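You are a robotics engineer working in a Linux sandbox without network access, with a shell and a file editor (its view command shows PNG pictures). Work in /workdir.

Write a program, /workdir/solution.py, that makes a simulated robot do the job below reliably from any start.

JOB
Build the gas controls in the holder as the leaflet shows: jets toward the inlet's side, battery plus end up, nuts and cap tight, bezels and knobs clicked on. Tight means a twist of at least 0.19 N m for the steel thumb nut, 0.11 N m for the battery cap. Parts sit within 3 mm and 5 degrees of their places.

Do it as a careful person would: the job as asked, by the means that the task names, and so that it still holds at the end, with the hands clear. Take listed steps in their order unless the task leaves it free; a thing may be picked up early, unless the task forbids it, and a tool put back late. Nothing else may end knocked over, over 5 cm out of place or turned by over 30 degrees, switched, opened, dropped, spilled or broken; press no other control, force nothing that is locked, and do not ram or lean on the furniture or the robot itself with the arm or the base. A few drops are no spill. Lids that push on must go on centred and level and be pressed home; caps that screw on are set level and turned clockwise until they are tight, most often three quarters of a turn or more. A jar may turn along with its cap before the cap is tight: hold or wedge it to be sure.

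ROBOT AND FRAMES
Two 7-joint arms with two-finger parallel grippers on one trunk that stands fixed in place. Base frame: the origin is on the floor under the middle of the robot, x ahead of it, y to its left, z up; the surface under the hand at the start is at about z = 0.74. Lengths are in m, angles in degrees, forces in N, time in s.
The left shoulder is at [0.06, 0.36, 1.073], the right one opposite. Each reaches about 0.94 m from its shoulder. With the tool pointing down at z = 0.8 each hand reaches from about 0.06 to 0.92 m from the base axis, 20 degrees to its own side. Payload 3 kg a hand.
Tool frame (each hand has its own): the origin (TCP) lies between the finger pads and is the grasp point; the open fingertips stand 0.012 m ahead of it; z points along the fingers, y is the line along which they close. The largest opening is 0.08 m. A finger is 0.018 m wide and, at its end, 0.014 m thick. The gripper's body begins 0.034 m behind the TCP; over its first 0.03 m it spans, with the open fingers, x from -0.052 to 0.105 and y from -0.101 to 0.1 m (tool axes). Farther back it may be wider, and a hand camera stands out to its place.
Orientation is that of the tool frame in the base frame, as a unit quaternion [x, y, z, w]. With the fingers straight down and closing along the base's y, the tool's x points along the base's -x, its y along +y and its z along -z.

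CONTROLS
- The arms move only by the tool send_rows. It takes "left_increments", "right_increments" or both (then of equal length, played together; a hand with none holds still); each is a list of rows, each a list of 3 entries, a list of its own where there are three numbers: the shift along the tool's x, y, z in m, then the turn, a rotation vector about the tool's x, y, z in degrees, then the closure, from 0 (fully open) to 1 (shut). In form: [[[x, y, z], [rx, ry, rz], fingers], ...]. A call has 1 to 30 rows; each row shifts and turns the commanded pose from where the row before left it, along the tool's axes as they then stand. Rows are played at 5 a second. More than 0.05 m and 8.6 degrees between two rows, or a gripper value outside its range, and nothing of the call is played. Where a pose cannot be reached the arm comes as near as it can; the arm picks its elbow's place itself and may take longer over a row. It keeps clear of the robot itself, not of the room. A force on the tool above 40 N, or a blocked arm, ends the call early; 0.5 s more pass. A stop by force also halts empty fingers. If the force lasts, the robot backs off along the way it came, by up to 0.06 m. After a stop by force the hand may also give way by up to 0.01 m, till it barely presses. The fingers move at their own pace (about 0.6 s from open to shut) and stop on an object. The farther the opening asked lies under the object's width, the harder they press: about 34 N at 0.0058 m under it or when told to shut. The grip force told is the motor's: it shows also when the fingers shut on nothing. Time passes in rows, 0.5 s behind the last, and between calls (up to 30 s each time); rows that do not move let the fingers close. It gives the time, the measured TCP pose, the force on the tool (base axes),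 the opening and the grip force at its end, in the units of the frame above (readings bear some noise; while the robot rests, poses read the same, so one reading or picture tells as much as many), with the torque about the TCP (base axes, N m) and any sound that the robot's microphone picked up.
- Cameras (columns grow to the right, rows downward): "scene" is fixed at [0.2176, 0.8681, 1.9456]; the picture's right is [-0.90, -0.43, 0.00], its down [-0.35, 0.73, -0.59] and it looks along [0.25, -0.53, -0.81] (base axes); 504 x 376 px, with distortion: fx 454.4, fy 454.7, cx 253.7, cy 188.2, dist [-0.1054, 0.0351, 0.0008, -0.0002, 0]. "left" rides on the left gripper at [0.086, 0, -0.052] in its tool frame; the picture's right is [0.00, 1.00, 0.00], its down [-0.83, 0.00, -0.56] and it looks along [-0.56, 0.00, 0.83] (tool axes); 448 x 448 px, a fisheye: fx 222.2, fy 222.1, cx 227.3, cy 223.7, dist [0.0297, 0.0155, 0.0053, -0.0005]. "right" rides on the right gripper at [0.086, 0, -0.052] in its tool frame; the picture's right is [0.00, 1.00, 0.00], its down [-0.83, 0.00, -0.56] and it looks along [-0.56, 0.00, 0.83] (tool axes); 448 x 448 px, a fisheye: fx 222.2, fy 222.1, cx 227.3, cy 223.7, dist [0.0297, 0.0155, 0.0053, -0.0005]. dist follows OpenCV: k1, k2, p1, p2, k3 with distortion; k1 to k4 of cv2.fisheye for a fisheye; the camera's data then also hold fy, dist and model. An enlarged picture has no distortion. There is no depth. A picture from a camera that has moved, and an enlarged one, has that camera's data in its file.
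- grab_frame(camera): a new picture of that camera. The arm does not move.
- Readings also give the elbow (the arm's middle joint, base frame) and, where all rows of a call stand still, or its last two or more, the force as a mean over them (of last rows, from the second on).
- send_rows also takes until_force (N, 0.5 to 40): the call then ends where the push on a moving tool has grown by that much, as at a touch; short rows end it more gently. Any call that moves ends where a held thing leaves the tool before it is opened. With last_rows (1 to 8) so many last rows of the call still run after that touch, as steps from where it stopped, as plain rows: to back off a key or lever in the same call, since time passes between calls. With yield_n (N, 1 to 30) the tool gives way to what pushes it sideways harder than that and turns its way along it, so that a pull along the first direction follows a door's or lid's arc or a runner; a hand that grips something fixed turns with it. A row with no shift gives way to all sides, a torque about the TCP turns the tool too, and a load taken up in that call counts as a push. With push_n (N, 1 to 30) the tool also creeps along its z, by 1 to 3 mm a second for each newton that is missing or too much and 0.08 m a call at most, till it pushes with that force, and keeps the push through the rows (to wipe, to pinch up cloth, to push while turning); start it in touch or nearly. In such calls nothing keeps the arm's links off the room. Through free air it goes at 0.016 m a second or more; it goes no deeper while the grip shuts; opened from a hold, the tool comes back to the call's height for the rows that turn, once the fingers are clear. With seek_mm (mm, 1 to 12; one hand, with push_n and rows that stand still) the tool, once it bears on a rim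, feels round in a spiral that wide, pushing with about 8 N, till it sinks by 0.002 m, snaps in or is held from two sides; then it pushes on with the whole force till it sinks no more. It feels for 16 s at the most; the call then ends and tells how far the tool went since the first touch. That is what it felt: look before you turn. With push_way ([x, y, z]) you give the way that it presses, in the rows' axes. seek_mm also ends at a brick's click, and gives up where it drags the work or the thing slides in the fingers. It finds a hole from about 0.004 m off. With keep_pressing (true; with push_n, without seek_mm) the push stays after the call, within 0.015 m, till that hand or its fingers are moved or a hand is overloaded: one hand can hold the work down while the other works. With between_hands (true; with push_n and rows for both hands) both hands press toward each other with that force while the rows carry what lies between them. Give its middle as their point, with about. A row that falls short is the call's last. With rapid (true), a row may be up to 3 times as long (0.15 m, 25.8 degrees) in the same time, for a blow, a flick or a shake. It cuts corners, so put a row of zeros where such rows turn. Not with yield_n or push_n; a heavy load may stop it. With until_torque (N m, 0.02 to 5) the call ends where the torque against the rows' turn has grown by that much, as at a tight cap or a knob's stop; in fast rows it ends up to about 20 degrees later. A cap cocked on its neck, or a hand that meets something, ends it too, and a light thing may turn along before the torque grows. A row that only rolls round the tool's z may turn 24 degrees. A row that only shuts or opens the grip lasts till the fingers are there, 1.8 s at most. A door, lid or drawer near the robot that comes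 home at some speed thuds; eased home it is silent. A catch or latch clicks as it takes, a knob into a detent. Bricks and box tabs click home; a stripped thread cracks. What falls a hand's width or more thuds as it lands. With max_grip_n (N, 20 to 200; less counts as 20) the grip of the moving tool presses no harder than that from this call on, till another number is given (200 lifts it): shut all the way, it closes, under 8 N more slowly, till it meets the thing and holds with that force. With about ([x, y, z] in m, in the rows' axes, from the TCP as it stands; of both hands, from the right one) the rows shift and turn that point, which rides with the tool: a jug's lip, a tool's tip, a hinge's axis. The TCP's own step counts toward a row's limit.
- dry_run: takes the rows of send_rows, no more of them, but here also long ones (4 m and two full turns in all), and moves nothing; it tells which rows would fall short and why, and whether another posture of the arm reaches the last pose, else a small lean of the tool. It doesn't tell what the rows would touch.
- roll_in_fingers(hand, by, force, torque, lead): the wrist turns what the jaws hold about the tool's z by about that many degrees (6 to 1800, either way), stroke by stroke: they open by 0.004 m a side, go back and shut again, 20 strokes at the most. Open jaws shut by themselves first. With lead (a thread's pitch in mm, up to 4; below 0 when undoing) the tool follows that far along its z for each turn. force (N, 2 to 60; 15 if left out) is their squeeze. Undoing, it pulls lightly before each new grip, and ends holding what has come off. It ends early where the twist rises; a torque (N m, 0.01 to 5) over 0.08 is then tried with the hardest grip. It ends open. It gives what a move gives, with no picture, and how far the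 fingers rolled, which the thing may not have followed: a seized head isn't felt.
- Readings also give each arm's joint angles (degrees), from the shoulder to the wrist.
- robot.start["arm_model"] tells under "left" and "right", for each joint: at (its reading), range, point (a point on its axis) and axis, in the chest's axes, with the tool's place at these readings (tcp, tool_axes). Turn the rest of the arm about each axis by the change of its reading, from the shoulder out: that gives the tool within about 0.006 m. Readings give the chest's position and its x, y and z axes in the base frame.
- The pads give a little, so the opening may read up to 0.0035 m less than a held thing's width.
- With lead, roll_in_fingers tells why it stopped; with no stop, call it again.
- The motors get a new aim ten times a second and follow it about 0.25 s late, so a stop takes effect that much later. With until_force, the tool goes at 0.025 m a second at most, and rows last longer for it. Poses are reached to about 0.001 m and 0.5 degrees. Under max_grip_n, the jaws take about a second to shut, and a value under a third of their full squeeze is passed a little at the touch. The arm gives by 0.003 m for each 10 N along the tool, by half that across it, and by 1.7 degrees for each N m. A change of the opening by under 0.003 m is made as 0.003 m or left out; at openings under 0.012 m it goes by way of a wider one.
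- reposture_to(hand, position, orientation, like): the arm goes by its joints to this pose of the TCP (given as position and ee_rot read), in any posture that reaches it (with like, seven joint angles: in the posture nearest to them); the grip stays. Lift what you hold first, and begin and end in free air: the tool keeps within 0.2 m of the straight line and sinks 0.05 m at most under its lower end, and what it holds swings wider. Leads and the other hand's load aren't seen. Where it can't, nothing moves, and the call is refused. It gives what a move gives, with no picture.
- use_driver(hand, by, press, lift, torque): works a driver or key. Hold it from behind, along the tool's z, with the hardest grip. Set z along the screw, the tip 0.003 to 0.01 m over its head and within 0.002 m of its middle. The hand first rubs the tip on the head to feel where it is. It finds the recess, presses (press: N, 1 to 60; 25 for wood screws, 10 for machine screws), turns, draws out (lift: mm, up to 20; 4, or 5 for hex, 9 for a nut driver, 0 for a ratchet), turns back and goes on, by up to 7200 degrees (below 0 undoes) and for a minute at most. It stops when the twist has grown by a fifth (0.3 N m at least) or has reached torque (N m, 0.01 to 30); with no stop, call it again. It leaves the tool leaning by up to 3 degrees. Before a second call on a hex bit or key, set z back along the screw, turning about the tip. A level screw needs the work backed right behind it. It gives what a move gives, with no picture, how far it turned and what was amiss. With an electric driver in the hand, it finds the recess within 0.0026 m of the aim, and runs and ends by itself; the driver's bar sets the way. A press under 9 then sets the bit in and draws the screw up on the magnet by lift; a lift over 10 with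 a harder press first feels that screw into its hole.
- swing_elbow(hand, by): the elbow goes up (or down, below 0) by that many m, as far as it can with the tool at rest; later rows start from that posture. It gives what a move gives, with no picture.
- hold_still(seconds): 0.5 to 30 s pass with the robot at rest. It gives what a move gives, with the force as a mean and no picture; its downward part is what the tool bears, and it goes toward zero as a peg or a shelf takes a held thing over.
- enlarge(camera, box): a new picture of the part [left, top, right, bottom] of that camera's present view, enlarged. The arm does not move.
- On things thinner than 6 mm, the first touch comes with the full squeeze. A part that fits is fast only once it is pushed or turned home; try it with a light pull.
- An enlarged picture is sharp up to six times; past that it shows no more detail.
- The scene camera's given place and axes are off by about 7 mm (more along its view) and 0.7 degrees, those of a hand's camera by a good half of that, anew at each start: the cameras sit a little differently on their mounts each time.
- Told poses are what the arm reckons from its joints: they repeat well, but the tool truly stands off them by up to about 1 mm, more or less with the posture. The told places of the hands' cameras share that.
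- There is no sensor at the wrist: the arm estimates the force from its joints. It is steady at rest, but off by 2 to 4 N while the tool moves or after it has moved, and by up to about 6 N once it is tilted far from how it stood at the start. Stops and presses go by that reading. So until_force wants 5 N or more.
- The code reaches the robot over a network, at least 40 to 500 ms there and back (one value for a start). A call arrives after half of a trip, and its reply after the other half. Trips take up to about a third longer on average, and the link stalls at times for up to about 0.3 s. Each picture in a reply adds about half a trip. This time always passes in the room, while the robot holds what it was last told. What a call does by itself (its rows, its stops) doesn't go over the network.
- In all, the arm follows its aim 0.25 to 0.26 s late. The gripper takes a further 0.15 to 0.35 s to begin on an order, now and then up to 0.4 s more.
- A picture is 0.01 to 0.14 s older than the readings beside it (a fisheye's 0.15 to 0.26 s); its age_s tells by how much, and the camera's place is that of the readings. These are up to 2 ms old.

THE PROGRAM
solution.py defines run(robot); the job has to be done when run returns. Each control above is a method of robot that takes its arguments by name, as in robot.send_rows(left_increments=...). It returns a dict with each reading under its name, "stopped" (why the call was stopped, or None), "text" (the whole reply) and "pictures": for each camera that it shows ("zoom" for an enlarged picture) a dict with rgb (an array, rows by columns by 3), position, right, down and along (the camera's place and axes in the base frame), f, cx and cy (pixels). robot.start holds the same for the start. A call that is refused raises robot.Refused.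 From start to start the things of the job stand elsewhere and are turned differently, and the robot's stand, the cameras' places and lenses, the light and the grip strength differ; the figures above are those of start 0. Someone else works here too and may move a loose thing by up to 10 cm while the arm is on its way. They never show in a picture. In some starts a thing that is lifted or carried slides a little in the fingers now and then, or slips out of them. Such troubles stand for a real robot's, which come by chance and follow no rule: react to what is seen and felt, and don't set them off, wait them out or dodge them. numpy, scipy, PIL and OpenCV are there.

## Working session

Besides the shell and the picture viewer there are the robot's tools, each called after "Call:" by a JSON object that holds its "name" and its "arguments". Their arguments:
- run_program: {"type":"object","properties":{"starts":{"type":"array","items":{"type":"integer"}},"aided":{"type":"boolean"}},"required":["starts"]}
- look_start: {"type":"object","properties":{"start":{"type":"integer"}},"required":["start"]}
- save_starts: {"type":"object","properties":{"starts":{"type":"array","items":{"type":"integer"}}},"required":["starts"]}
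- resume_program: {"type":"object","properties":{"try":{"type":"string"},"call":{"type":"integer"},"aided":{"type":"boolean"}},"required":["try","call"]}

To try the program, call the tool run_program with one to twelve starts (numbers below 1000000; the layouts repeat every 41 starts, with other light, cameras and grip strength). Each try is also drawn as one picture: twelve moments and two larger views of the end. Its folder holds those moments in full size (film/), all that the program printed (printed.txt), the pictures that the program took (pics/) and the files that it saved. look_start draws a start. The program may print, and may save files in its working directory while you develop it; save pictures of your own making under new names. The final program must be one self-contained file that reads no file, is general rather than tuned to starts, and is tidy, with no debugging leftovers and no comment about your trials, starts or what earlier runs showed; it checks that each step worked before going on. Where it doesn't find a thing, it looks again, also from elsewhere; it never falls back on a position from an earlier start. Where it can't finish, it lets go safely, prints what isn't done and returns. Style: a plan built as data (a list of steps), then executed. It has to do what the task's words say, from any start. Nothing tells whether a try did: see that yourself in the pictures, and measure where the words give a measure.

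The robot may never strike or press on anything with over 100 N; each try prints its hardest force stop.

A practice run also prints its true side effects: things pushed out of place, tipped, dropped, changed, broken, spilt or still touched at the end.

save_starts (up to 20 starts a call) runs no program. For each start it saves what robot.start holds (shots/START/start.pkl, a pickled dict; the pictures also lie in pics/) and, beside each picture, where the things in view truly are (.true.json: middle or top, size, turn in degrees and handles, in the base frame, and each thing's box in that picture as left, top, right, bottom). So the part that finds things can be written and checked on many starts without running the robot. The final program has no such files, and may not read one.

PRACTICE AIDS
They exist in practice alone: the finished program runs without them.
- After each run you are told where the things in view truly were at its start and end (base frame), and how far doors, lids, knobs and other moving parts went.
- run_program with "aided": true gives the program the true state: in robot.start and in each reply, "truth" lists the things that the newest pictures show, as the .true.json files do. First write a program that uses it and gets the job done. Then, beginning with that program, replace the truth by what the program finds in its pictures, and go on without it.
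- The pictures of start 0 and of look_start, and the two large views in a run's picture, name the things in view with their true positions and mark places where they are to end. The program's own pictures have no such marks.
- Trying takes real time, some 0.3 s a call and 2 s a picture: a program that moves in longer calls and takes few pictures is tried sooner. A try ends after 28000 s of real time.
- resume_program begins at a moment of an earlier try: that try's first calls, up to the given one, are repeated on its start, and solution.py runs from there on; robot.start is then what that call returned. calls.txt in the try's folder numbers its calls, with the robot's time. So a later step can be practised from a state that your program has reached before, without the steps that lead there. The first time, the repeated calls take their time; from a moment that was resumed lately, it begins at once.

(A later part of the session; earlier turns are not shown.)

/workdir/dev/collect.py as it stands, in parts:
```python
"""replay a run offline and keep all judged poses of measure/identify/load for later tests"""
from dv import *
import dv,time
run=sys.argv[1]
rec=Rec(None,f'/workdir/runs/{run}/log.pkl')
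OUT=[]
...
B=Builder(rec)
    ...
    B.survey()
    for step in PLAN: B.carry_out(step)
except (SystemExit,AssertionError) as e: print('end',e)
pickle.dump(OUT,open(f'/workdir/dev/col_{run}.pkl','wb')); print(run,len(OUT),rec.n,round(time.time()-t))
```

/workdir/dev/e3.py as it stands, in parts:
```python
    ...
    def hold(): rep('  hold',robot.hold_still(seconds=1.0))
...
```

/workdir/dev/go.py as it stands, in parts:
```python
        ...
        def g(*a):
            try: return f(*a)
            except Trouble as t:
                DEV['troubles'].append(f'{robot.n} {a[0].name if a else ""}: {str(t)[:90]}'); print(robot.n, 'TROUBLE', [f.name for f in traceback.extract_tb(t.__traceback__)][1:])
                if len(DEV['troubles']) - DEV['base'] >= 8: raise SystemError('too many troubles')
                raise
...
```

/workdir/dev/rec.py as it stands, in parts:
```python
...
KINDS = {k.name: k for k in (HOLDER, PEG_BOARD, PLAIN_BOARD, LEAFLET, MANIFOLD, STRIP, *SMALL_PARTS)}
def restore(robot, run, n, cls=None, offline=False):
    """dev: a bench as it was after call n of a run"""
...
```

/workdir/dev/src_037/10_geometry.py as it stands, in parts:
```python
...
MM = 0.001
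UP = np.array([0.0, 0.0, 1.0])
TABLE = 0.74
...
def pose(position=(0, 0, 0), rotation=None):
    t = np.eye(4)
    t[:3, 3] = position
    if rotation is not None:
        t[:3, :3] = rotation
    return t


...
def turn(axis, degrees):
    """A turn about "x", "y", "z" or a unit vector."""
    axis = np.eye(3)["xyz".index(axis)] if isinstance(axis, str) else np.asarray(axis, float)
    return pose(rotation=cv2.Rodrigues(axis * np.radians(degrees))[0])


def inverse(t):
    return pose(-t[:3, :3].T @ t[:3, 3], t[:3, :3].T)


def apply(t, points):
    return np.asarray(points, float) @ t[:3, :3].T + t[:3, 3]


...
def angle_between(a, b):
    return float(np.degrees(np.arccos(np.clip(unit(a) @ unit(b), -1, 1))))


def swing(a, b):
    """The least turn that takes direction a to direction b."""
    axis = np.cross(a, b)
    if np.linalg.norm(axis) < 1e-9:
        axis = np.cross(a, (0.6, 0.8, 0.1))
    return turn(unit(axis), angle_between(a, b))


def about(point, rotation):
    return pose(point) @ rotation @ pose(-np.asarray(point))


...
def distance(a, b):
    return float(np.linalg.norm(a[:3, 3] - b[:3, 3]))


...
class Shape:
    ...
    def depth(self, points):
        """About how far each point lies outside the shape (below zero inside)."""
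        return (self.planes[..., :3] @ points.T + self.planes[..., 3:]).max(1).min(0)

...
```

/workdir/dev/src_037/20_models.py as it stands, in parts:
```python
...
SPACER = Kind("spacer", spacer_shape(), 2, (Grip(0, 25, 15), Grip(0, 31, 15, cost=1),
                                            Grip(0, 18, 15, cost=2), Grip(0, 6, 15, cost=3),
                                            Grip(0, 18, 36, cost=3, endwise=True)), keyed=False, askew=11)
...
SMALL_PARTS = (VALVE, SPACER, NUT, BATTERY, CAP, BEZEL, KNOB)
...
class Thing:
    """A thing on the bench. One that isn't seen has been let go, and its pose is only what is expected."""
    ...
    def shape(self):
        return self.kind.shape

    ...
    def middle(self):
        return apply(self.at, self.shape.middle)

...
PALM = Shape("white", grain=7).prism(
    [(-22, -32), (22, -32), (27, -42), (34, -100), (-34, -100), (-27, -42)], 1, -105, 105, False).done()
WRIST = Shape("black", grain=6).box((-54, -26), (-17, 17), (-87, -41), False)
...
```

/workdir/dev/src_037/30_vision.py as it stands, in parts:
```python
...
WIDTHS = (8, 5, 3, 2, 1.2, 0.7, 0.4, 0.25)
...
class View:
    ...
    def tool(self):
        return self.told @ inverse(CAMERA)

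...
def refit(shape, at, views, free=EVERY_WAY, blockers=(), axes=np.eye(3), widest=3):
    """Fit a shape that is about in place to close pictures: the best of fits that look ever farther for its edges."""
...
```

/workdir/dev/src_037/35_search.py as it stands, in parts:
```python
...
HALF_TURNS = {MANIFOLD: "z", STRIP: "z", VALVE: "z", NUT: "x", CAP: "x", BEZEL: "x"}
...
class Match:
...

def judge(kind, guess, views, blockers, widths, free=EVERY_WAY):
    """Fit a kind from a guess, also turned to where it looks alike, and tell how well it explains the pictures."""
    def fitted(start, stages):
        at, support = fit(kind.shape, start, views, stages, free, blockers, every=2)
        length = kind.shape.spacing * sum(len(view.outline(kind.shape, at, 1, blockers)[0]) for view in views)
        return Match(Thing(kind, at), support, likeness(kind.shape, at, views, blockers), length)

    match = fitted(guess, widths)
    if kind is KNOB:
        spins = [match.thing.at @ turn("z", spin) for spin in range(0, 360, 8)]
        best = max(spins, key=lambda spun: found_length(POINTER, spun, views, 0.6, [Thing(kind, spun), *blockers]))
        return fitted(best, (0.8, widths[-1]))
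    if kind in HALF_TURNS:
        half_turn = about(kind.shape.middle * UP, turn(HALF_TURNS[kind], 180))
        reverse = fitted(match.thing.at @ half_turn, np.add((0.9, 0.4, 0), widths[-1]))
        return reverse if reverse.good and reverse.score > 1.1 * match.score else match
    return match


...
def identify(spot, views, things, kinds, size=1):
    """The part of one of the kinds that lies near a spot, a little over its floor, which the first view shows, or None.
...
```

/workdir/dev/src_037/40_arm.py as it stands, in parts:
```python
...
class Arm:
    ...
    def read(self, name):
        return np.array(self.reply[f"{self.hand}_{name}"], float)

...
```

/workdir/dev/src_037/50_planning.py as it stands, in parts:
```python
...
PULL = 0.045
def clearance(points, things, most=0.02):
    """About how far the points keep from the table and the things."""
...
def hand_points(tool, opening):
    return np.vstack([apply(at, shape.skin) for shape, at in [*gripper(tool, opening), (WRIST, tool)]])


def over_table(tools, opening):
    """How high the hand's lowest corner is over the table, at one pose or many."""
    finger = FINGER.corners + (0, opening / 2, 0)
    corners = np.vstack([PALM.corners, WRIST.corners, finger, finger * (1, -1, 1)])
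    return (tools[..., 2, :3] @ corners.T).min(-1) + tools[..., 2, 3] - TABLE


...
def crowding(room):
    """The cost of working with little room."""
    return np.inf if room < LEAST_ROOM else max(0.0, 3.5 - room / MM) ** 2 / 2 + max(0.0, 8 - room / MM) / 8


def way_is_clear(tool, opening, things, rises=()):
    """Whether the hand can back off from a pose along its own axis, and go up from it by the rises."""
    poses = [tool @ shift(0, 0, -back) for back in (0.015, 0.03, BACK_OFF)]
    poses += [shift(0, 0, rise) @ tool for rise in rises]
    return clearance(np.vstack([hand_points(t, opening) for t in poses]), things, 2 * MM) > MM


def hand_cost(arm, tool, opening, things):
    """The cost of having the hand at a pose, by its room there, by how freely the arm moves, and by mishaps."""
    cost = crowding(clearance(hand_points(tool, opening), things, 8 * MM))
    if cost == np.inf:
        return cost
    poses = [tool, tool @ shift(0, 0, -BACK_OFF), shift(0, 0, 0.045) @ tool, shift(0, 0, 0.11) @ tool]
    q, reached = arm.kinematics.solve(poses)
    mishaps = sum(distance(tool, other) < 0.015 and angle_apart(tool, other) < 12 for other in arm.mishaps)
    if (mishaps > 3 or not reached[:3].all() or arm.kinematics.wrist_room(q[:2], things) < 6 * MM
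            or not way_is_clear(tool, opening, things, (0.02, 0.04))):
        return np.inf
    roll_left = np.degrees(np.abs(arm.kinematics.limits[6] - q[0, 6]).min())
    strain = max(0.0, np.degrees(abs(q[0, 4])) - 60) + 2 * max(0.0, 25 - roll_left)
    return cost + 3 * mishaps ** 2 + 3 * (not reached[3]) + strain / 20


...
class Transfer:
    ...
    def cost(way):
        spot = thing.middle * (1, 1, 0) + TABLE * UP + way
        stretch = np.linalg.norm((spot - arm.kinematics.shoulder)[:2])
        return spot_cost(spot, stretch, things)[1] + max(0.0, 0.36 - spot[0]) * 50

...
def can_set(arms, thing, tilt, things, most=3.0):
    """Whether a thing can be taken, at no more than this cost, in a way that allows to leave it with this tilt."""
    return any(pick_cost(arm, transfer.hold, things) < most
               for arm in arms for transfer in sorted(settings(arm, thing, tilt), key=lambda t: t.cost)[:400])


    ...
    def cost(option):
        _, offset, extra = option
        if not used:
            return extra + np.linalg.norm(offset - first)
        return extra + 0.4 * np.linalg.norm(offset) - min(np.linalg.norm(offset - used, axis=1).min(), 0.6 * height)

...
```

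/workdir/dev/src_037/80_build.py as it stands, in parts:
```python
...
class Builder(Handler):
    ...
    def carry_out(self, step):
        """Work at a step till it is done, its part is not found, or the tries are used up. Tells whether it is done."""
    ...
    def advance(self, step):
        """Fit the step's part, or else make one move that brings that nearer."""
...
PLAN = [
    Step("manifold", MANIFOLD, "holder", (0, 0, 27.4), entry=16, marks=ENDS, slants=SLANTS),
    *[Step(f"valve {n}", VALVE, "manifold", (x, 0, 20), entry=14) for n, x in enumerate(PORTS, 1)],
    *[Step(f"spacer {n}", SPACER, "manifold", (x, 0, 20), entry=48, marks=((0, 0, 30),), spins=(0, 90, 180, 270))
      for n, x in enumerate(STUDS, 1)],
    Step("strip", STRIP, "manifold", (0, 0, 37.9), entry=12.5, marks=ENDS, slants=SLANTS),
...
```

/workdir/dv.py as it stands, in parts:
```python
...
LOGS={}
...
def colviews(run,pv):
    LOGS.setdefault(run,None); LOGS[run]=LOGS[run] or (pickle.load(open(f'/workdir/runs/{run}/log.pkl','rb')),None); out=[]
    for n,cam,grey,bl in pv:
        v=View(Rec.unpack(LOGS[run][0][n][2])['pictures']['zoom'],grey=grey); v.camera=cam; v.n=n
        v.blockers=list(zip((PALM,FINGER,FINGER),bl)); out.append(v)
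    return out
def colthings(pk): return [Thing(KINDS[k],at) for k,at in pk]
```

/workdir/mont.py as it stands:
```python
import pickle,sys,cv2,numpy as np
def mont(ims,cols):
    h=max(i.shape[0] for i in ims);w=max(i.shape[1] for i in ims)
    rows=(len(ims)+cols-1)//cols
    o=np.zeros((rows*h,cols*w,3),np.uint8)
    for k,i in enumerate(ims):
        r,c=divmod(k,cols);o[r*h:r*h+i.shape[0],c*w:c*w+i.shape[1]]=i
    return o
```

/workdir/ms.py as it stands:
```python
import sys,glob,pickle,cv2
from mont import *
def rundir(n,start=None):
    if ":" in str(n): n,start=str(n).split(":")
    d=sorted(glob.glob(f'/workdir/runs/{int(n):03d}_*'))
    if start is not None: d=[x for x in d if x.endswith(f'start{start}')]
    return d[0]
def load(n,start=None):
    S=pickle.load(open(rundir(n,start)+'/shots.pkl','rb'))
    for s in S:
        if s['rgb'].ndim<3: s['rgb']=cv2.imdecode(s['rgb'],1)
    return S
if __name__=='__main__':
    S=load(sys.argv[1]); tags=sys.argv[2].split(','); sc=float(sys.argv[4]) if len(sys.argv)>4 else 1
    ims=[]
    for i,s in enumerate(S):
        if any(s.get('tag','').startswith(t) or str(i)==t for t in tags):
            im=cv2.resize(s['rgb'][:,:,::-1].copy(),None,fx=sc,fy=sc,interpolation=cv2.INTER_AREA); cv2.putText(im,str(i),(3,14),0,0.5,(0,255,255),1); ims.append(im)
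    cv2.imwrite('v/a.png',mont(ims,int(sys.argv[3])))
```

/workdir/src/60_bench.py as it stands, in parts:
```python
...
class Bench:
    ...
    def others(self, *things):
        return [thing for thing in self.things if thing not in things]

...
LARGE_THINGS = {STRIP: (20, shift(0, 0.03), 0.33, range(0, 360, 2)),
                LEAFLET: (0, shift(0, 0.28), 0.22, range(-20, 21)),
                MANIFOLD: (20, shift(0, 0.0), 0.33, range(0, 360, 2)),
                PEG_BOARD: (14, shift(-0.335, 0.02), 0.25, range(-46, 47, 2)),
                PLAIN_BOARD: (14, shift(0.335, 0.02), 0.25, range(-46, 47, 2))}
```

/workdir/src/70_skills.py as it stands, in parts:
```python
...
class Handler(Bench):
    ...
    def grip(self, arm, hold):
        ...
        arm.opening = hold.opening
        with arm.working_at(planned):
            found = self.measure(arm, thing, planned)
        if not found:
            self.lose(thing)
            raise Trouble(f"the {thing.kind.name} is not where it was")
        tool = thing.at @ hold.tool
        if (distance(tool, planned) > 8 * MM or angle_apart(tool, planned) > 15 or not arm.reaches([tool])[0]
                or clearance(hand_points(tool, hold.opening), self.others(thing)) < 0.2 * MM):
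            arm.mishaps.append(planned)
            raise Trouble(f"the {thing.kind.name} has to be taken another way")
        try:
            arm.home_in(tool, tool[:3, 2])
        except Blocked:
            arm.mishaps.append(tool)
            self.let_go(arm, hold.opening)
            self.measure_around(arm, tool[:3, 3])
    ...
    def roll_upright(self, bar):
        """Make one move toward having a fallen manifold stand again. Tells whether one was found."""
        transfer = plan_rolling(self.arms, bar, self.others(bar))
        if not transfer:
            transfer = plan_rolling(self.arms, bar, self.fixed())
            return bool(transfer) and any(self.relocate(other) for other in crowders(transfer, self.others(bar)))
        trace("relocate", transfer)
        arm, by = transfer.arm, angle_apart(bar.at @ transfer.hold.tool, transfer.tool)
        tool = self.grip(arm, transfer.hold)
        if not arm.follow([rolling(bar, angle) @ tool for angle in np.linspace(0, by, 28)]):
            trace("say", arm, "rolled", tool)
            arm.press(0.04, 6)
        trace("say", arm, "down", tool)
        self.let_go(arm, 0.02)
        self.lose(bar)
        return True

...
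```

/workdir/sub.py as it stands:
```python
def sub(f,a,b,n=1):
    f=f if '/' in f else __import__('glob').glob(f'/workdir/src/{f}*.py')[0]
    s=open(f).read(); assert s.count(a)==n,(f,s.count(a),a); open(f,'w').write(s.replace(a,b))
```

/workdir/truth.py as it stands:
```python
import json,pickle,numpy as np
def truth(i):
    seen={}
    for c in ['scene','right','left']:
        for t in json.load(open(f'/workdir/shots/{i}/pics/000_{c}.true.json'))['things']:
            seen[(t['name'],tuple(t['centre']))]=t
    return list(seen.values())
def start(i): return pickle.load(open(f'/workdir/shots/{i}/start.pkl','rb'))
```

```bash
cd /workdir && sed -n 95,226p src/10_geometry.py
```

```text
# ---------------------------------------------------------------- shapes

class Shape:
    """Convex solids that hide and collide, and the edges that a camera sees. Sizes are given in mm."""

    def __init__(self, paint, spacing=1.0, grain=2.5):
        self.colour, self.spacing, self.grain = paint, spacing, grain
        self.solids, self.cones, self.paints = [], [], []
        self.points, self.tangents, self.skin, self.dabs, self.facing = np.zeros((5, 0, 3))

    def paint(self, colour):
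        self.colour = colour
        return self

    def solid(self, corners):
        """Add a convex solid, with points all over its skin, and dabs of its paint well inside its faces."""
        hull = ConvexHull(np.asarray(corners, float) * MM)
        corners, faces, grain = hull.points[hull.vertices], hull.points[hull.simplices], self.grain * MM
        self.solids.append((corners, np.unique(hull.equations.round(6), axis=0)))
        skin = [corners]
        for a, b, c in faces:
            n = int(np.ceil(np.linalg.norm([a - b, b - c, c - a], axis=1).max() / grain))
            i, j = np.triu_indices(n + 1)
            skin.append(a + np.outer(j / n, b - a) + np.outer(i / n, c - b))
        skin = np.vstack(skin)
        self.skin = np.vstack([self.skin, skin[np.unique(np.floor(skin / grain), axis=0, return_index=True)[1]]])
        areas = np.cumsum(np.linalg.norm(np.cross(faces[:, 1] - faces[:, 0], faces[:, 2] - faces[:, 0]), axis=1))
        count = int(np.clip(hull.area / grain ** 2 / 2, 8, 150))
        chosen = np.searchsorted(areas, (np.arange(count) + 0.5) / count * areas[-1])
        shares = np.random.default_rng(0).dirichlet((3, 3, 3), count)
        self.dabs = np.vstack([self.dabs, (shares[..., None] * faces[chosen]).sum(1)])
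        self.facing = np.vstack([self.facing, hull.equations[chosen, :3]])
        self.paints += [self.colour] * count
        return self

    def edge(self, points, tangents):
        self.points = np.vstack([self.points, points * MM])
        self.tangents = np.vstack([self.tangents, unit(tangents)])
        return self

    def line(self, *corners):
        for a, b in zip(np.array(corners[:-1], float), np.array(corners[1:], float)):
            n = max(1, round(np.linalg.norm(b - a) / self.spacing))
            self.edge(a + np.outer((np.arange(n) + 0.5) / n, b - a), np.tile(b - a, (n, 1)))
        return self

    def ring(self, radius, z, frame=np.eye(4), arc=(0, 360)):
        n = max(16, round(np.radians(arc[1] - arc[0]) * radius / self.spacing))
        a = np.radians(arc[0] + (np.arange(n) + 0.5) / n * (arc[1] - arc[0]))
        points = np.c_[radius * np.cos(a), radius * np.sin(a), np.full(n, z)]
        return self.edge(apply(frame, points), np.c_[-np.sin(a), np.cos(a), 0 * a] @ frame[:3, :3].T)

    def prism(self, outline, axis, low, high, edges=True):
        """A convex outline drawn out along axis 0, 1 or 2."""
        ends = [np.insert(np.array(outline, float), axis, level, axis=1) for level in (low, high)]
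        if edges:
            for end in ends:
                self.line(*end, end[0])
            for a, b in zip(*ends):
                self.line(a, b)
        return self.solid(np.vstack(ends))

    def box(self, x, y, z, edges=True):
        return self.prism([(x[0], y[0]), (x[1], y[0]), (x[1], y[1]), (x[0], y[1])], 2, *z, edges)

    def lathe(self, profile, frame=np.eye(4), rings=None):
        """A convex solid of revolution from (radius, z) pairs; rings lists the pairs that show as edges."""
        a = np.radians(np.arange(0, 360, 18))
        self.solid(apply(frame, [(r * c, r * s, z) for r, z in profile for c, s in zip(np.cos(a), np.sin(a))]))
        for i in range(len(profile)) if rings is None else rings:
            self.ring(*profile[i], frame)
        return self.flanks(profile, frame)

    def flanks(self, profile, frame=np.eye(4), arc=180):
        """A surface of revolution whose outline shows; it runs arc degrees to each side of the x axis."""
        for (r0, z0), (r1, z1) in zip(profile, profile[1:]):
            n = int(abs(z1 - z0) / self.spacing)
            for k in (np.arange(n) + 0.5) / max(n, 1):
                centre = apply(frame, (0, 0, z0 + k * (z1 - z0))) * MM
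                radius, slope = (r0 + k * (r1 - r0)) * MM, (r1 - r0) / (z1 - z0)
                self.cones.append([*centre, *frame[:3, 2], radius, slope, np.cos(np.radians(arc))])
        return self

    def done(self):
        most = max(len(planes) for _, planes in self.solids)
        self.planes = np.array([np.vstack([p] + [p[:1]] * (most - len(p))) for _, p in self.solids])
        self.corners = np.vstack([corners for corners, _ in self.solids])
        self.cones = np.array(self.cones).reshape(-1, 9)
        self.paints = np.array(self.paints)
        self.low, self.high = self.corners.min(0), self.corners.max(0)
        self.middle = (self.low + self.high) / 2
        self.radius = np.linalg.norm(self.corners - self.middle, axis=1).max()
        return self

    def depth(self, points):
        """About how far each point lies outside the shape (below zero inside)."""
        return (self.planes[..., :3] @ points.T + self.planes[..., 3:]).max(1).min(0)

    def hides(self, points, eye, margin=-0.15 * MM):
        """Which points can't be seen from eye, if the shape is larger by margin."""
        ahead = points - eye
        along = np.clip(ahead @ (self.middle - eye) / (ahead ** 2).sum(1), 0, 1)
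        if np.linalg.norm(eye + along[:, None] * ahead - self.middle, axis=1).min(initial=9) > self.radius + margin:
            return np.zeros(len(points), bool)
        start = (self.planes[..., :3] @ points.T + self.planes[..., 3:] - margin).astype(np.float32)
        end = (self.planes[..., :3] @ eye + self.planes[..., 3] - margin).astype(np.float32)[..., None]
        with np.errstate(divide="ignore", invalid="ignore"):
            crossing = start / (start - end)
        enter = np.where(start > 0, np.where(end > 0, 2, crossing), 0).max(1)
        leave = np.where(end > 0, np.where(start > 0, -1, crossing), 1).min(1)
        return (enter < leave).any(0)

    def edges_from(self, eye, every=1):
        """The points and tangents of the edges and outlines that are seen from eye."""
        points, tangents = [self.points[::every]], [self.tangents[::every]]
        if len(self.cones):
            cones = self.cones[::every]
            centre, axis, radius, slope = cones[:, :3], cones[:, 3:6], cones[:, 6:7], cones[:, 7:8]
            height = ((eye - centre) * axis).sum(1, keepdims=True)
            out = eye - centre - height * axis
            cos = (radius + slope * height) / np.maximum(np.linalg.norm(out, axis=1, keepdims=True), 1e-9)
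            sin = np.sqrt(1 - np.clip(cos, -1, 1) ** 2)
            for side in (-1, 1):
                spoke = cos * unit(out) + side * sin * np.cross(axis, unit(out))
                seen = (np.abs(cos[:, 0]) < 0.98) & (spoke[:, 0] >= cones[:, 8])
                points.append((centre + radius * spoke)[seen])
                tangents.append(unit(axis + slope * spoke)[seen])
        points, tangents = np.vstack(points), np.vstack(tangents)
        seen = ~self.hides(points, eye) & (np.abs((tangents * unit(eye - points)).sum(1)) < 0.97)
        return points[seen], tangents[seen]
```

```bash
cd /workdir && cat > /tmp/e.py <<'E'
from sub import sub
sub('35','''    if kind in HALF_TURNS:
        half_turn = about(kind.shape.middle * UP, turn(HALF_TURNS[kind], 180))
        reverse = fitted(match.thing.at @ half_turn, np.add((0.9, 0.4, 0), widths[-1]))
        return reverse if reverse.good and reverse.score > 1.1 * match.score else match
    return match
''','''    for rival in [fitted(at, np.add((0.9, 0.4, 0), widths[-1])) for at in look_alikes(match.thing)]:
        if rival.good and rival.score > 1.1 * match.score:
            match = rival
    return match
''')
sub('35','''def judge(kind, guess''','''def look_alikes(thing):
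    """Other poses that a fit may have mistaken for this one: turned half round, or upright under the same top."""
    if thing.kind in HALF_TURNS:
        yield thing.at @ about(thing.shape.middle * UP, turn(HALF_TURNS[thing.kind], 180))
    if thing.kind in SMALL_PARTS and 4 < thing.tilt < 30:
        yield about(apply(thing.at, thing.shape.high * UP), swing(thing.at[:3, 2], UP)) @ thing.at


def judge(kind, guess''')
sub('35','''also turned to where it looks alike, and''','''and from the poses that look alike, and''')
sub('50','''def over_table(tools, opening):''','''def hand_room(tools, opening, things, most):
    """How far the hand keeps from the table and the things at these poses. Thin tips may pass between its points."""
    room = clearance(np.vstack([hand_points(tool, opening) for tool in tools]), things, most)
    if room < 0:
        return room
    tips = np.vstack([thing.corners for thing in things])
    tips = np.vstack([apply(inverse(tool), tips) for tool in tools])
    tips = tips[(tips[:, 2] < PALM.high[2] + most) & (np.abs(tips[:, :2]) < 0.12).all(1)]
    return min(shape.depth(tips).min(initial=room) for shape in (PALM, WRIST))


def over_table(tools, opening):''')
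sub('50','''    return clearance(np.vstack([hand_points(t, opening) for t in poses]), things, 2 * MM) > MM''','''    return hand_room(poses, opening, things, 2 * MM) > MM''')
sub('50','''    cost = crowding(clearance(hand_points(tool, opening), things, 8 * MM))''','''    cost = crowding(hand_room([tool], opening, things, 8 * MM))''')
sub('70','''                or clearance(hand_points(tool, hold.opening), self.others(thing)) < 0.2 * MM):''','''                or hand_room([tool], hold.opening, self.others(thing), MM) < 0.2 * MM):''')
E
./py /tmp/e.py; awk 'length>120' src/*.py; for s in 106 100 103; do timeout 280 ./py - <<E &
import sys; sys.argv=['x','037_start$s','manifold']
src=open('dev/collect.py').read().replace("from dv import *","""import dv
for f in sorted(dv.glob.glob('/workdir/dev/src_037/*.py')): exec(open(f).read(),vars(dv))
from dv import *""",1).replace("    for step in PLAN: B.carry_out(step)\n","")
exec(src)
E
done; wait; grep -h "spacer" runs/037_start100/full.txt runs/037_start103/full.txt | cut -c1-200
```

```text
037_start103 18 131 123
037_start100 21 178 141
037_start106 25 150 149
spacer [0.5264 0.5175 0.7462] tilt 89 yaw -60
spacer [0.5905 0.2658 0.7695] tilt 0 yaw 2
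== 178 relocate spacer left cost 0.5 from [0.59  0.266 0.769] tilt 0 hold [ 0.  0. 25.] slant 0.0 yaw -88 lean 0 -> [ 0.379 -0.093  0.765] yaw -60 lean 0
182 measure spacer [0.5916 0.266  0.7694] tilt 0.7 sup 0.65 like 0.86 [ 1.04  0.43 -0.08] mm [ 0.62  0.21 -0.18] deg
198 measure spacer [ 0.3793 -0.0921  0.7571] tilt 0.7 sup 0.68 like 0.86 [ 0.08  0.82 -0.93] mm [ 0.62  0.25 -3.2 ] deg
== 361 fit spacer 1 left cost 0.9 from [ 0.379 -0.092  0.758] tilt 0 hold [ 0.  0. 25.] slant 0.0 yaw -60 lean 0 -> [0.588 0.297 0.811] yaw 90 lean 0
370 measure spacer [ 0.3792 -0.0922  0.7567] tilt 0.7 sup 0.69 like 0.86 [-0.14  0.3  -0.87] mm [ 0.62  0.25 -2.68] deg
390 measure spacer [0.5881 0.2965 0.8042] tilt 0.3 sup 0.68 like 0.96 [-0.68  0.56 -0.16] mm [-0.12 -0.3   0.28] deg
390 placed spacer 1 [ 0.64  0.79 -0.12] mm [ -0.  -0. -90.] deg
== 390 relocate spacer left cost 4.3 from [0.526 0.518 0.746] tilt 89 hold [-8.  -0.2 25.1] slant -90.0 yaw -0 lean 1 -> [0.444 0.114 0.756] yaw -30 lean 1
394 measure spacer [0.5264 0.5176 0.7464] tilt 89.7 sup 0.70 like 1.00 [-0.41  0.24 -0.01] mm [ 0.5   0.55 -0.05] deg
410 measure spacer [0.4419 0.1209 0.746 ] tilt 89.7 sup 0.74 like 1.00 [1.37 5.42 1.64] mm [-0.08 -0.26 -0.22] deg
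== 410 relocate spacer right cost 20.0 from [0.442 0.121 0.746] tilt 90 hold [-10.   -0.3  18. ] slant 65.0 yaw 150 lean 25 -> [0.383 0.096 0.761] yaw 60 lean 54
415 measure spacer [0.4442 0.1195 0.7474] tilt 90.4 sup 0.69 like 0.92 [-1.56 -0.08  2.76] mm [0.19 0.61 0.35] deg
spacer 2: the spacer has to be taken another way
== 415 relocate spacer left cost 3.2 from [0.444 0.119 0.747] tilt 90 hold [-8.  -0.2 25. ] slant -90.0 yaw -30 lean 0 -> [0.444 0.114 0.756] yaw -30 lean 0
421 measure spacer [0.4417 0.1212 0.7469] tilt 90.2 sup 0.76 like 1.00 [ 0.6   0.14 -3.04] mm [-0.31 -0.15  0.2 ] deg
437 measure spacer [0.4375 0.1168 0.7464] tilt 89.9 sup 0.74 like 1.00 [ 1.14 -0.76  0.12] mm [-1.49 -0.14 -0.1 ] deg
== 437 relocate spacer left cost 19.8 from [0.438 0.117 0.746] tilt 90 hold [-10.   -0.3  18. ] slant 65.0 yaw 151 lean 25 -> [0.386 0.142 0.761] yaw -30 lean 54
444 measure spacer [0.4375 0.1166 0.746 ] tilt 90.3 sup 0.66 like 0.87 [ 0.25 -0.23  0.06] mm [-0.    0.44  0.06] deg
461 measure spacer [0.381  0.1451 0.7579] tilt 0.3 sup 0.71 like 0.88 [-0.39  0.14 -0.11] mm [ 0.21  0.21 -1.11] deg
== 461 fit spacer 2 right cost 0.3 from [0.381 0.145 0.758] tilt 0 hold [ 0.  0. 25.] slant 0.0 yaw 59 lean 0 -> [ 0.587 -0.023  0.811] yaw 90 lean 0
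470 measure spacer [0.3834 0.1435 0.7584] tilt 1.3 sup 0.70 like 0.89 [-3.12  0.5   0.44] mm [ 1.17  0.55 -1.13] deg
490 measure spacer [ 0.5899 -0.0231  0.8052] tilt 0.8 sup 0.72 like 0.96 [-0.53  0.42  0.25] mm [0.65 0.53 0.09] deg
490 placed spacer 2 [0.06 0.33 0.15] mm [ -0.  -0. -90.] deg
spacer [0.7214 0.2963 0.7579] tilt 0 yaw 2
spacer [0.7158 0.4433 0.7468] tilt 89 yaw -2
== 310 fit spacer 1 left cost 1.1 from [0.721 0.296 0.758] tilt 0 hold [ 0.  0. 25.] slant 0.0 yaw 2 lean 0 -> [0.538 0.246 0.812] yaw -90 lean 0
318 measure spacer [0.7211 0.2962 0.7582] tilt 0.6 sup 0.70 like 0.89 [-0.49 -0.23  0.26] mm [-0.3   0.55  1.12] deg
338 measure spacer [0.5383 0.2464 0.805 ] tilt 0.5 sup 0.78 like 1.00 [ 0.13 -0.16  0.01] mm [-0.32  0.36  0.11] deg
338 placed spacer 1 [ 0.35 -0.02 -0.05] mm [ 0.  0. -0.] deg
== 338 relocate spacer left cost 14.7 from [0.716 0.443 0.747] tilt 89 hold [-10.   -0.   25.3] slant 60.0 yaw -175 lean 29 -> [ 0.367 -0.117  0.767] yaw -30 lean 53
342 measure spacer [0.7163 0.4437 0.7471] tilt 90.4 sup 0.77 like 0.86 [-0.89  0.13  0.46] mm [-0.7   1.89 -2.04] deg
spacer 2: the spacer has to be taken another way
== 342 relocate spacer left cost 4.8 from [0.716 0.444 0.747] tilt 90 hold [-8.  -0.  24.9] slant -90.0 yaw 6 lean 0 -> [ 0.363 -0.118  0.756] yaw -54 lean 0
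347 measure spacer [0.7158 0.4434 0.747 ] tilt 89.9 sup 0.68 like 1.00 [ 0.31 -0.21 -0.52] mm [-0.05 -0.56  0.57] deg
363 measure spacer [ 0.3584 -0.1125  0.7468] tilt 89.6 sup 0.72 like 1.00 [ 0.76 -0.57 -0.54] mm [ 0.05 -0.35 -0.18] deg
== 363 relocate spacer left cost 14.5 from [ 0.358 -0.113  0.747] tilt 90 hold [-10.   -0.   25.1] slant -40.0 yaw -54 lean 50 -> [ 0.364 -0.105  0.767] yaw -120 lean 33
367 measure spacer [ 0.3586 -0.1126  0.7473] tilt 90.2 sup 0.71 like 1.00 [-0.68  0.07  0.17] mm [0.1  0.56 0.01] deg
385 measure spacer [ 0.3608 -0.1091  0.758 ] tilt 0.1 sup 0.78 like 0.96 [-1.52 -0.47 -0.01] mm [0.04 0.14 0.49] deg
== 385 fit spacer 2 left cost 0.8 from [ 0.361 -0.109  0.758] tilt 0 hold [ 0.  0. 25.] slant 0.0 yaw -60 lean 0 -> [ 0.539 -0.073  0.812] yaw -90 lean 0
393 measure spacer [ 0.3605 -0.1094  0.7581] tilt 0.6 sup 0.71 like 0.86 [ 0.3  -0.29  0.16] mm [-0.57  0.09 -0.87] deg
413 measure spacer [ 0.5386 -0.0736  0.8046] tilt 0.6 sup 0.74 like 0.95 [ 0.47  0.   -0.2 ] mm [-0.57  0.02  0.08] deg
413 placed spacer 2 [ 0.51 -0.28 -0.21] mm [ -0.  -0. -60.] deg
```

```bash
cd /workdir && cat > dev/flip3.py <<'E'
from dv import *
import time
for f in sorted(glob.glob('dev/col_03*.pkl'))[int(sys.argv[1])::2]:
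    run=f[8:-4]; t=time.time(); k=0
    for tag,n,kind,a,at,pv,pk in pickle.load(open(f,'rb')):
        if kind is None: continue
        views,others=colviews(run,pv),colthings(pk); K=KINDS[kind]; k+=1
        if tag=='measure': new=judge(K,refit(K.shape,a,views,blockers=others,widest=5)[0],views,others,WIDTHS[-1:]).thing
        else: new=identify(a,views,others,[K])
        old=Thing(K,at)
        if new is None or angle_between(new.at[:3,2],at[:3,2])>2 or distance(new.at,at)>0.002 or 4<new.tilt<30: print(run,tag,kind,n,old.middle,round(old.tilt),'->',new and (new.middle,round(new.tilt)))
    LOGS.clear()
E
./py dev/flip3.py 0 > /tmp/a0 & ./py dev/flip3.py 1; wait; cat /tmp/a0
```

```text
036_start91 identify bezel 106 [0.4901 0.0964 0.7505] 16 -> (array([0.4901, 0.0964, 0.7505]), 16)
036_start91 identify cap 125 [ 0.4896 -0.0459  0.7597] 27 -> (array([ 0.4896, -0.0459,  0.7597]), 27)
036_start91 measure bezel 295 [0.4915 0.0969 0.7499] 17 -> (array([0.4915, 0.0969, 0.7499]), 17)
037_start100 identify bezel 139 [ 0.507  -0.1755  0.7481] 19 -> (array([ 0.507 , -0.1755,  0.7481]), 19)
037_start100 identify knob 157 [ 0.6903 -0.3597  0.76  ] 24 -> (array([ 0.6903, -0.3597,  0.76  ]), 24)
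037_start106 identify spacer 80 [0.7254 0.1415 0.7592] 19 -> (array([0.7241, 0.136 , 0.7585]), 0)
037_start106 identify bezel 96 [ 0.5392 -0.1498  0.7494] 17 -> (array([ 0.5392, -0.1498,  0.7494]), 17)
037_start106 identify bezel 105 [ 0.7732 -0.3031  0.7501] 19 -> (array([ 0.7732, -0.3031,  0.7501]), 19)
037_start106 identify bezel 128 [ 0.5324 -0.47    0.7506] 21 -> (array([ 0.5324, -0.47  ,  0.7506]), 21)
036_start82 identify bezel 94 [ 0.5852 -0.0623  0.75  ] 16 -> (array([ 0.5852, -0.0623,  0.75  ]), 16)
036_start82 identify bezel 95 [ 0.5822 -0.2017  0.7514] 20 -> (array([ 0.5822, -0.2017,  0.7514]), 20)
036_start82 identify knob 112 [ 0.7098 -0.3705  0.7599] 24 -> (array([ 0.7098, -0.3705,  0.7599]), 24)
036_start85 identify valve 72 [0.575  0.1875 0.7903] 4 -> (array([0.575 , 0.1875, 0.7903]), 4)
036_start85 measure valve 165 [0.5751 0.1863 0.7905] 4 -> (array([0.5751, 0.1863, 0.7905]), 4)
036_start90 identify knob 109 [ 0.7041 -0.4819  0.7591] 24 -> (array([ 0.7041, -0.4819,  0.7591]), 24)
036_start95 identify knob 95 [ 0.4869 -0.0353  0.7595] 23 -> (array([ 0.4869, -0.0353,  0.7595]), 23)
036_start95 identify knob 106 [ 0.7228 -0.2207  0.7601] 29 -> (array([ 0.7228, -0.2207,  0.7601]), 29)
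036_start97 identify knob 118 [ 0.6776 -0.4323  0.7602] 24 -> (array([ 0.6776, -0.4323,  0.7602]), 24)
```

```bash
cd /workdir && cat > /tmp/e.py <<'E'
from sub import sub
sub('50','''    """The best few ways in which a part on the table can slide to where it has more room, or is nearer to the arm."""
''','''    """The best few ways in which a part on the table can slide: to where it can be taken, or has more room."""
''')
sub('50','''    skin = thing.skin + 2 * MM * UP
    least = min(clearance(skin, things), 1.5 * MM) - MM
    ways = [apply(turn("z", yaw), (PULL, 0, 0)) for yaw in range(0, 360, 15)]
    ways = [way for way in ways
            if clearance(np.vstack([skin + way * share for share in np.linspace(0, 1, 7)]), things) > least]
    return sorted((way for way in ways if cost(way) < cost(0.0) - 0.3), key=cost)[:4]
''','''    def frees(way):
        return can_set([arm], Thing(thing.kind, pose(way) @ thing.at), None, things, 2.0)

    skin = thing.skin + 2 * MM * UP
    least = min(clearance(skin, things), 1.5 * MM) - MM
    ways = sorted((apply(turn("z", yaw), (PULL * share, 0, 0)) for yaw in range(0, 360, 15) for share in (1, 0.6)),
                  key=cost)
    ways = [way for way in ways
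            if clearance(np.vstack([skin + way * share for share in np.linspace(0, 1, 7)]), things) > least]
    freeing = [] if frees(np.zeros(3)) else list(islice(filter(frees, ways), 3))
    return freeing + [way for way in ways if cost(way) < cost(0.0) - 0.3][:4]
''')
E
./py /tmp/e.py; cat > dev/t106.py <<'E'
from dv import *
import dv,time
class Stop(Exception): pass
def trace(tag,*a):
    if tag in ('fit','relocate'):
        t=a[-1]; g=t.hold.thing.at@t.hold.tool
        print(f'== {tag} {t.hold.thing.kind.name} {t.arm.hand} cost {t.cost:.1f} from {t.hold.thing.middle.round(3)} hold {(t.hold.tool[:3,3]*1000).round(1)} slant {t.hold.slant} lean {angle_between(g[:3,2],-UP):.0f} open {t.hold.opening:.3f} room {hand_room([g],t.hold.opening,B.others(t.hold.thing),0.008)*1000:.1f}'); raise Stop
    if tag=='pull': print(tag,a); raise Stop
dv.trace=trace
for run,n,st in (('037_start106',150,0),('037_start106',293,3),('038_start106',313,3),('038_start106',344,3)):
    rec,B=restore(None,run,n,Builder,True)
    for t in B.things:
        if t.kind in LARGE_THINGS and (t.loose or not t.kind.grips): t.at[2,3]=TABLE
        if t.kind is SPACER and t.tilt>10: t.at=pose((0.7245,0.136,TABLE))
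    B.step=PLAN[st]; t0=time.time()
    try: B.advance(PLAN[st])
    except Stop: pass
    except BaseException as e: print('exc',repr(e)[:80])
    print(run,n,round(time.time()-t0))
E
./py dev/t106.py
```

```text
== relocate manifold left cost 2.9 from [ 0.694 -0.06   0.774] hold [15.   0.  16.5] slant 0.0 lean 0 open 0.034 room 3.4
037_start106 150 10
== relocate valve left cost 13.3 from [0.691 0.128 0.751] hold [-5.5  0.  -5.1] slant -100.0 lean 9 open 0.036 room 2.8
037_start106 293 3
== relocate valve left cost 21.8 from [0.691 0.126 0.751] hold [-10.   0.  -5.] slant 130.0 lean 40 open 0.036 room 1.4
038_start106 313 2
pull ('valve', array([0.6908, 0.0839, 0.7815]), 0.0, array([-0.0135,  0.0234,  0.    ]))
038_start106 344 31
```

```bash
cd /workdir && sed -n '342,346p' runs/038_start106/calls.txt | cut -c1-150; ./mkgo "('038_start106',344)" 6
```

```text
342 815.5 s send_rows
343 815.7 s enlarge
344 818.2 s enlarge
345 834.4 s send_rows
346 834.5 s enlarge
2602 solution.py
```

Call:
{"name": "resume_program", "arguments": {"try": "runs/038_start106", "call": 344}}

```text
start 106: the program ran to its end; ended at 1218 s after 172 calls; force stops 0; side effects: none; picture: runs/039_start106/film.png
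truly, at the start (base frame, m): gas manifold middle [0.695, -0.06, 0.774], turned 89.0 degrees; control strip middle [0.779, -0.071, 0.762], turned -92.0 degrees; gas valve middle [0.533, 0.299, 0.779], turned -159.0 degrees; gas valve middle [0.598, 0.413, 0.779], turned 39.0 degrees; gas valve middle [0.692, 0.132, 0.752], turned 113.0 degrees; white spacer middle [0.725, 0.136, 0.758], turned -163.0 degrees; white spacer middle [0.548, 0.406, 0.758], turned 64.0 degrees; teal battery middle [0.794, -0.427, 0.765], turned -136.0 degrees; black bezel middle [0.54, -0.15, 0.75], turned -44.0 degrees; small silver knob middle [0.666, -0.077, 0.759], turned -83.0 degrees; black bezel middle [0.775, -0.303, 0.751], turned 120.0 degrees; small silver knob middle [0.669, -0.44, 0.767], turned 156.0 degrees; black bezel middle [0.534, -0.47, 0.751], turned -108.0 degrees; small silver knob middle [0.531, -0.546, 0.753], turned -179.0 degrees; steel thumb nut middle [0.766, 0.373, 0.752], turned 94.0 degrees; steel thumb nut middle [0.541, 0.052, 0.747], turned -132.0 degrees
truly, at the end (base frame, m): gas manifold middle [0.601, -0.064, 0.801], turned -90.0 degrees; control strip middle [0.779, -0.071, 0.762], turned -92.0 degrees; gas valve middle [0.601, 0.041, 0.812], turned -90.0 degrees; gas valve middle [0.601, -0.039, 0.812], turned -90.0 degrees; gas valve middle [0.601, -0.118, 0.812], turned -91.0 degrees; white spacer middle [0.589, -0.224, 0.805], turned 169.0 degrees; white spacer middle [0.589, 0.096, 0.805], turned -25.0 degrees; teal battery middle [0.794, -0.427, 0.765], turned -136.0 degrees; black bezel middle [0.54, -0.15, 0.75], turned -44.0 degrees; small silver knob middle [0.666, -0.077, 0.759], turned -83.0 degrees; black bezel middle [0.775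, -0.303, 0.751], turned 120.0 degrees; small silver knob middle [0.669, -0.44, 0.767], turned 156.0 degrees; black bezel middle [0.534, -0.47, 0.751], turned -108.0 degrees; small silver knob middle [0.531, -0.546, 0.753], turned -179.0 degrees; steel thumb nut middle [0.379, 0.158, 0.747], turned -76.0 degrees; battery cap middle [0.495, -0.367, 0.753], turned 6.0 degrees
built 6 real 334
```

```bash
cd /workdir && cat mkgo && cat final && ls runs | tail -5 && wc -l src/*.py
```

```text
#!/bin/bash
# [DROP=p SEED=n] mkgo [RESUME tuple] [UPTO] [MORE]
cd /workdir; echo -e "\nRESUME = ${1:-None}; UPTO = ${2:-99}; MORE = ${3:-0}; DROP = ${DROP:-0}; SEED = ${SEED:-0}" > dev/_cfg.py; ./build dev/rec.py dev/trace.py dev/_cfg.py dev/exp.py dev/go.py
#!/bin/bash
cd /workdir; python3 - <<'P'
import glob,re
s=''.join(open(f).read() for f in sorted(glob.glob('src/*.py')))
s=s.replace('\n\ndef trace(*_):\n    pass\n','')
s='\n'.join(l for l in s.split('\n') if not l.strip().startswith('trace('))
assert 'trace' not in s
open('solution.py','w').write(s)
P
python3 -m py_compile solution.py && wc -l solution.py
037_start109
037_start110
037_start89
038_start106
039_start106
   226 src/10_geometry.py
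   214 src/20_models.py
   184 src/30_vision.py
   274 src/35_search.py
   252 src/40_arm.py
   466 src/50_planning.py
   198 src/60_bench.py
   285 src/70_skills.py
   290 src/80_build.py
  2389 total
```

```bash
cd /workdir && ./mkgo && tail -5 solution.py && python3 -m py_compile solution.py
```

```text
2602 solution.py
                trace('mark', b)
        b.withdraw()
    except Exception: traceback.print_exc(file=sys.stdout); traceback.print_exc(limit=-1, file=out)
    sys.stdout = out
    print('built', len(b.built), 'real %.0f' % (time.time() - robot.t0), '; '.join(t for t in DEV['troubles'] if 'test drop' not in t)); robot.save()
```

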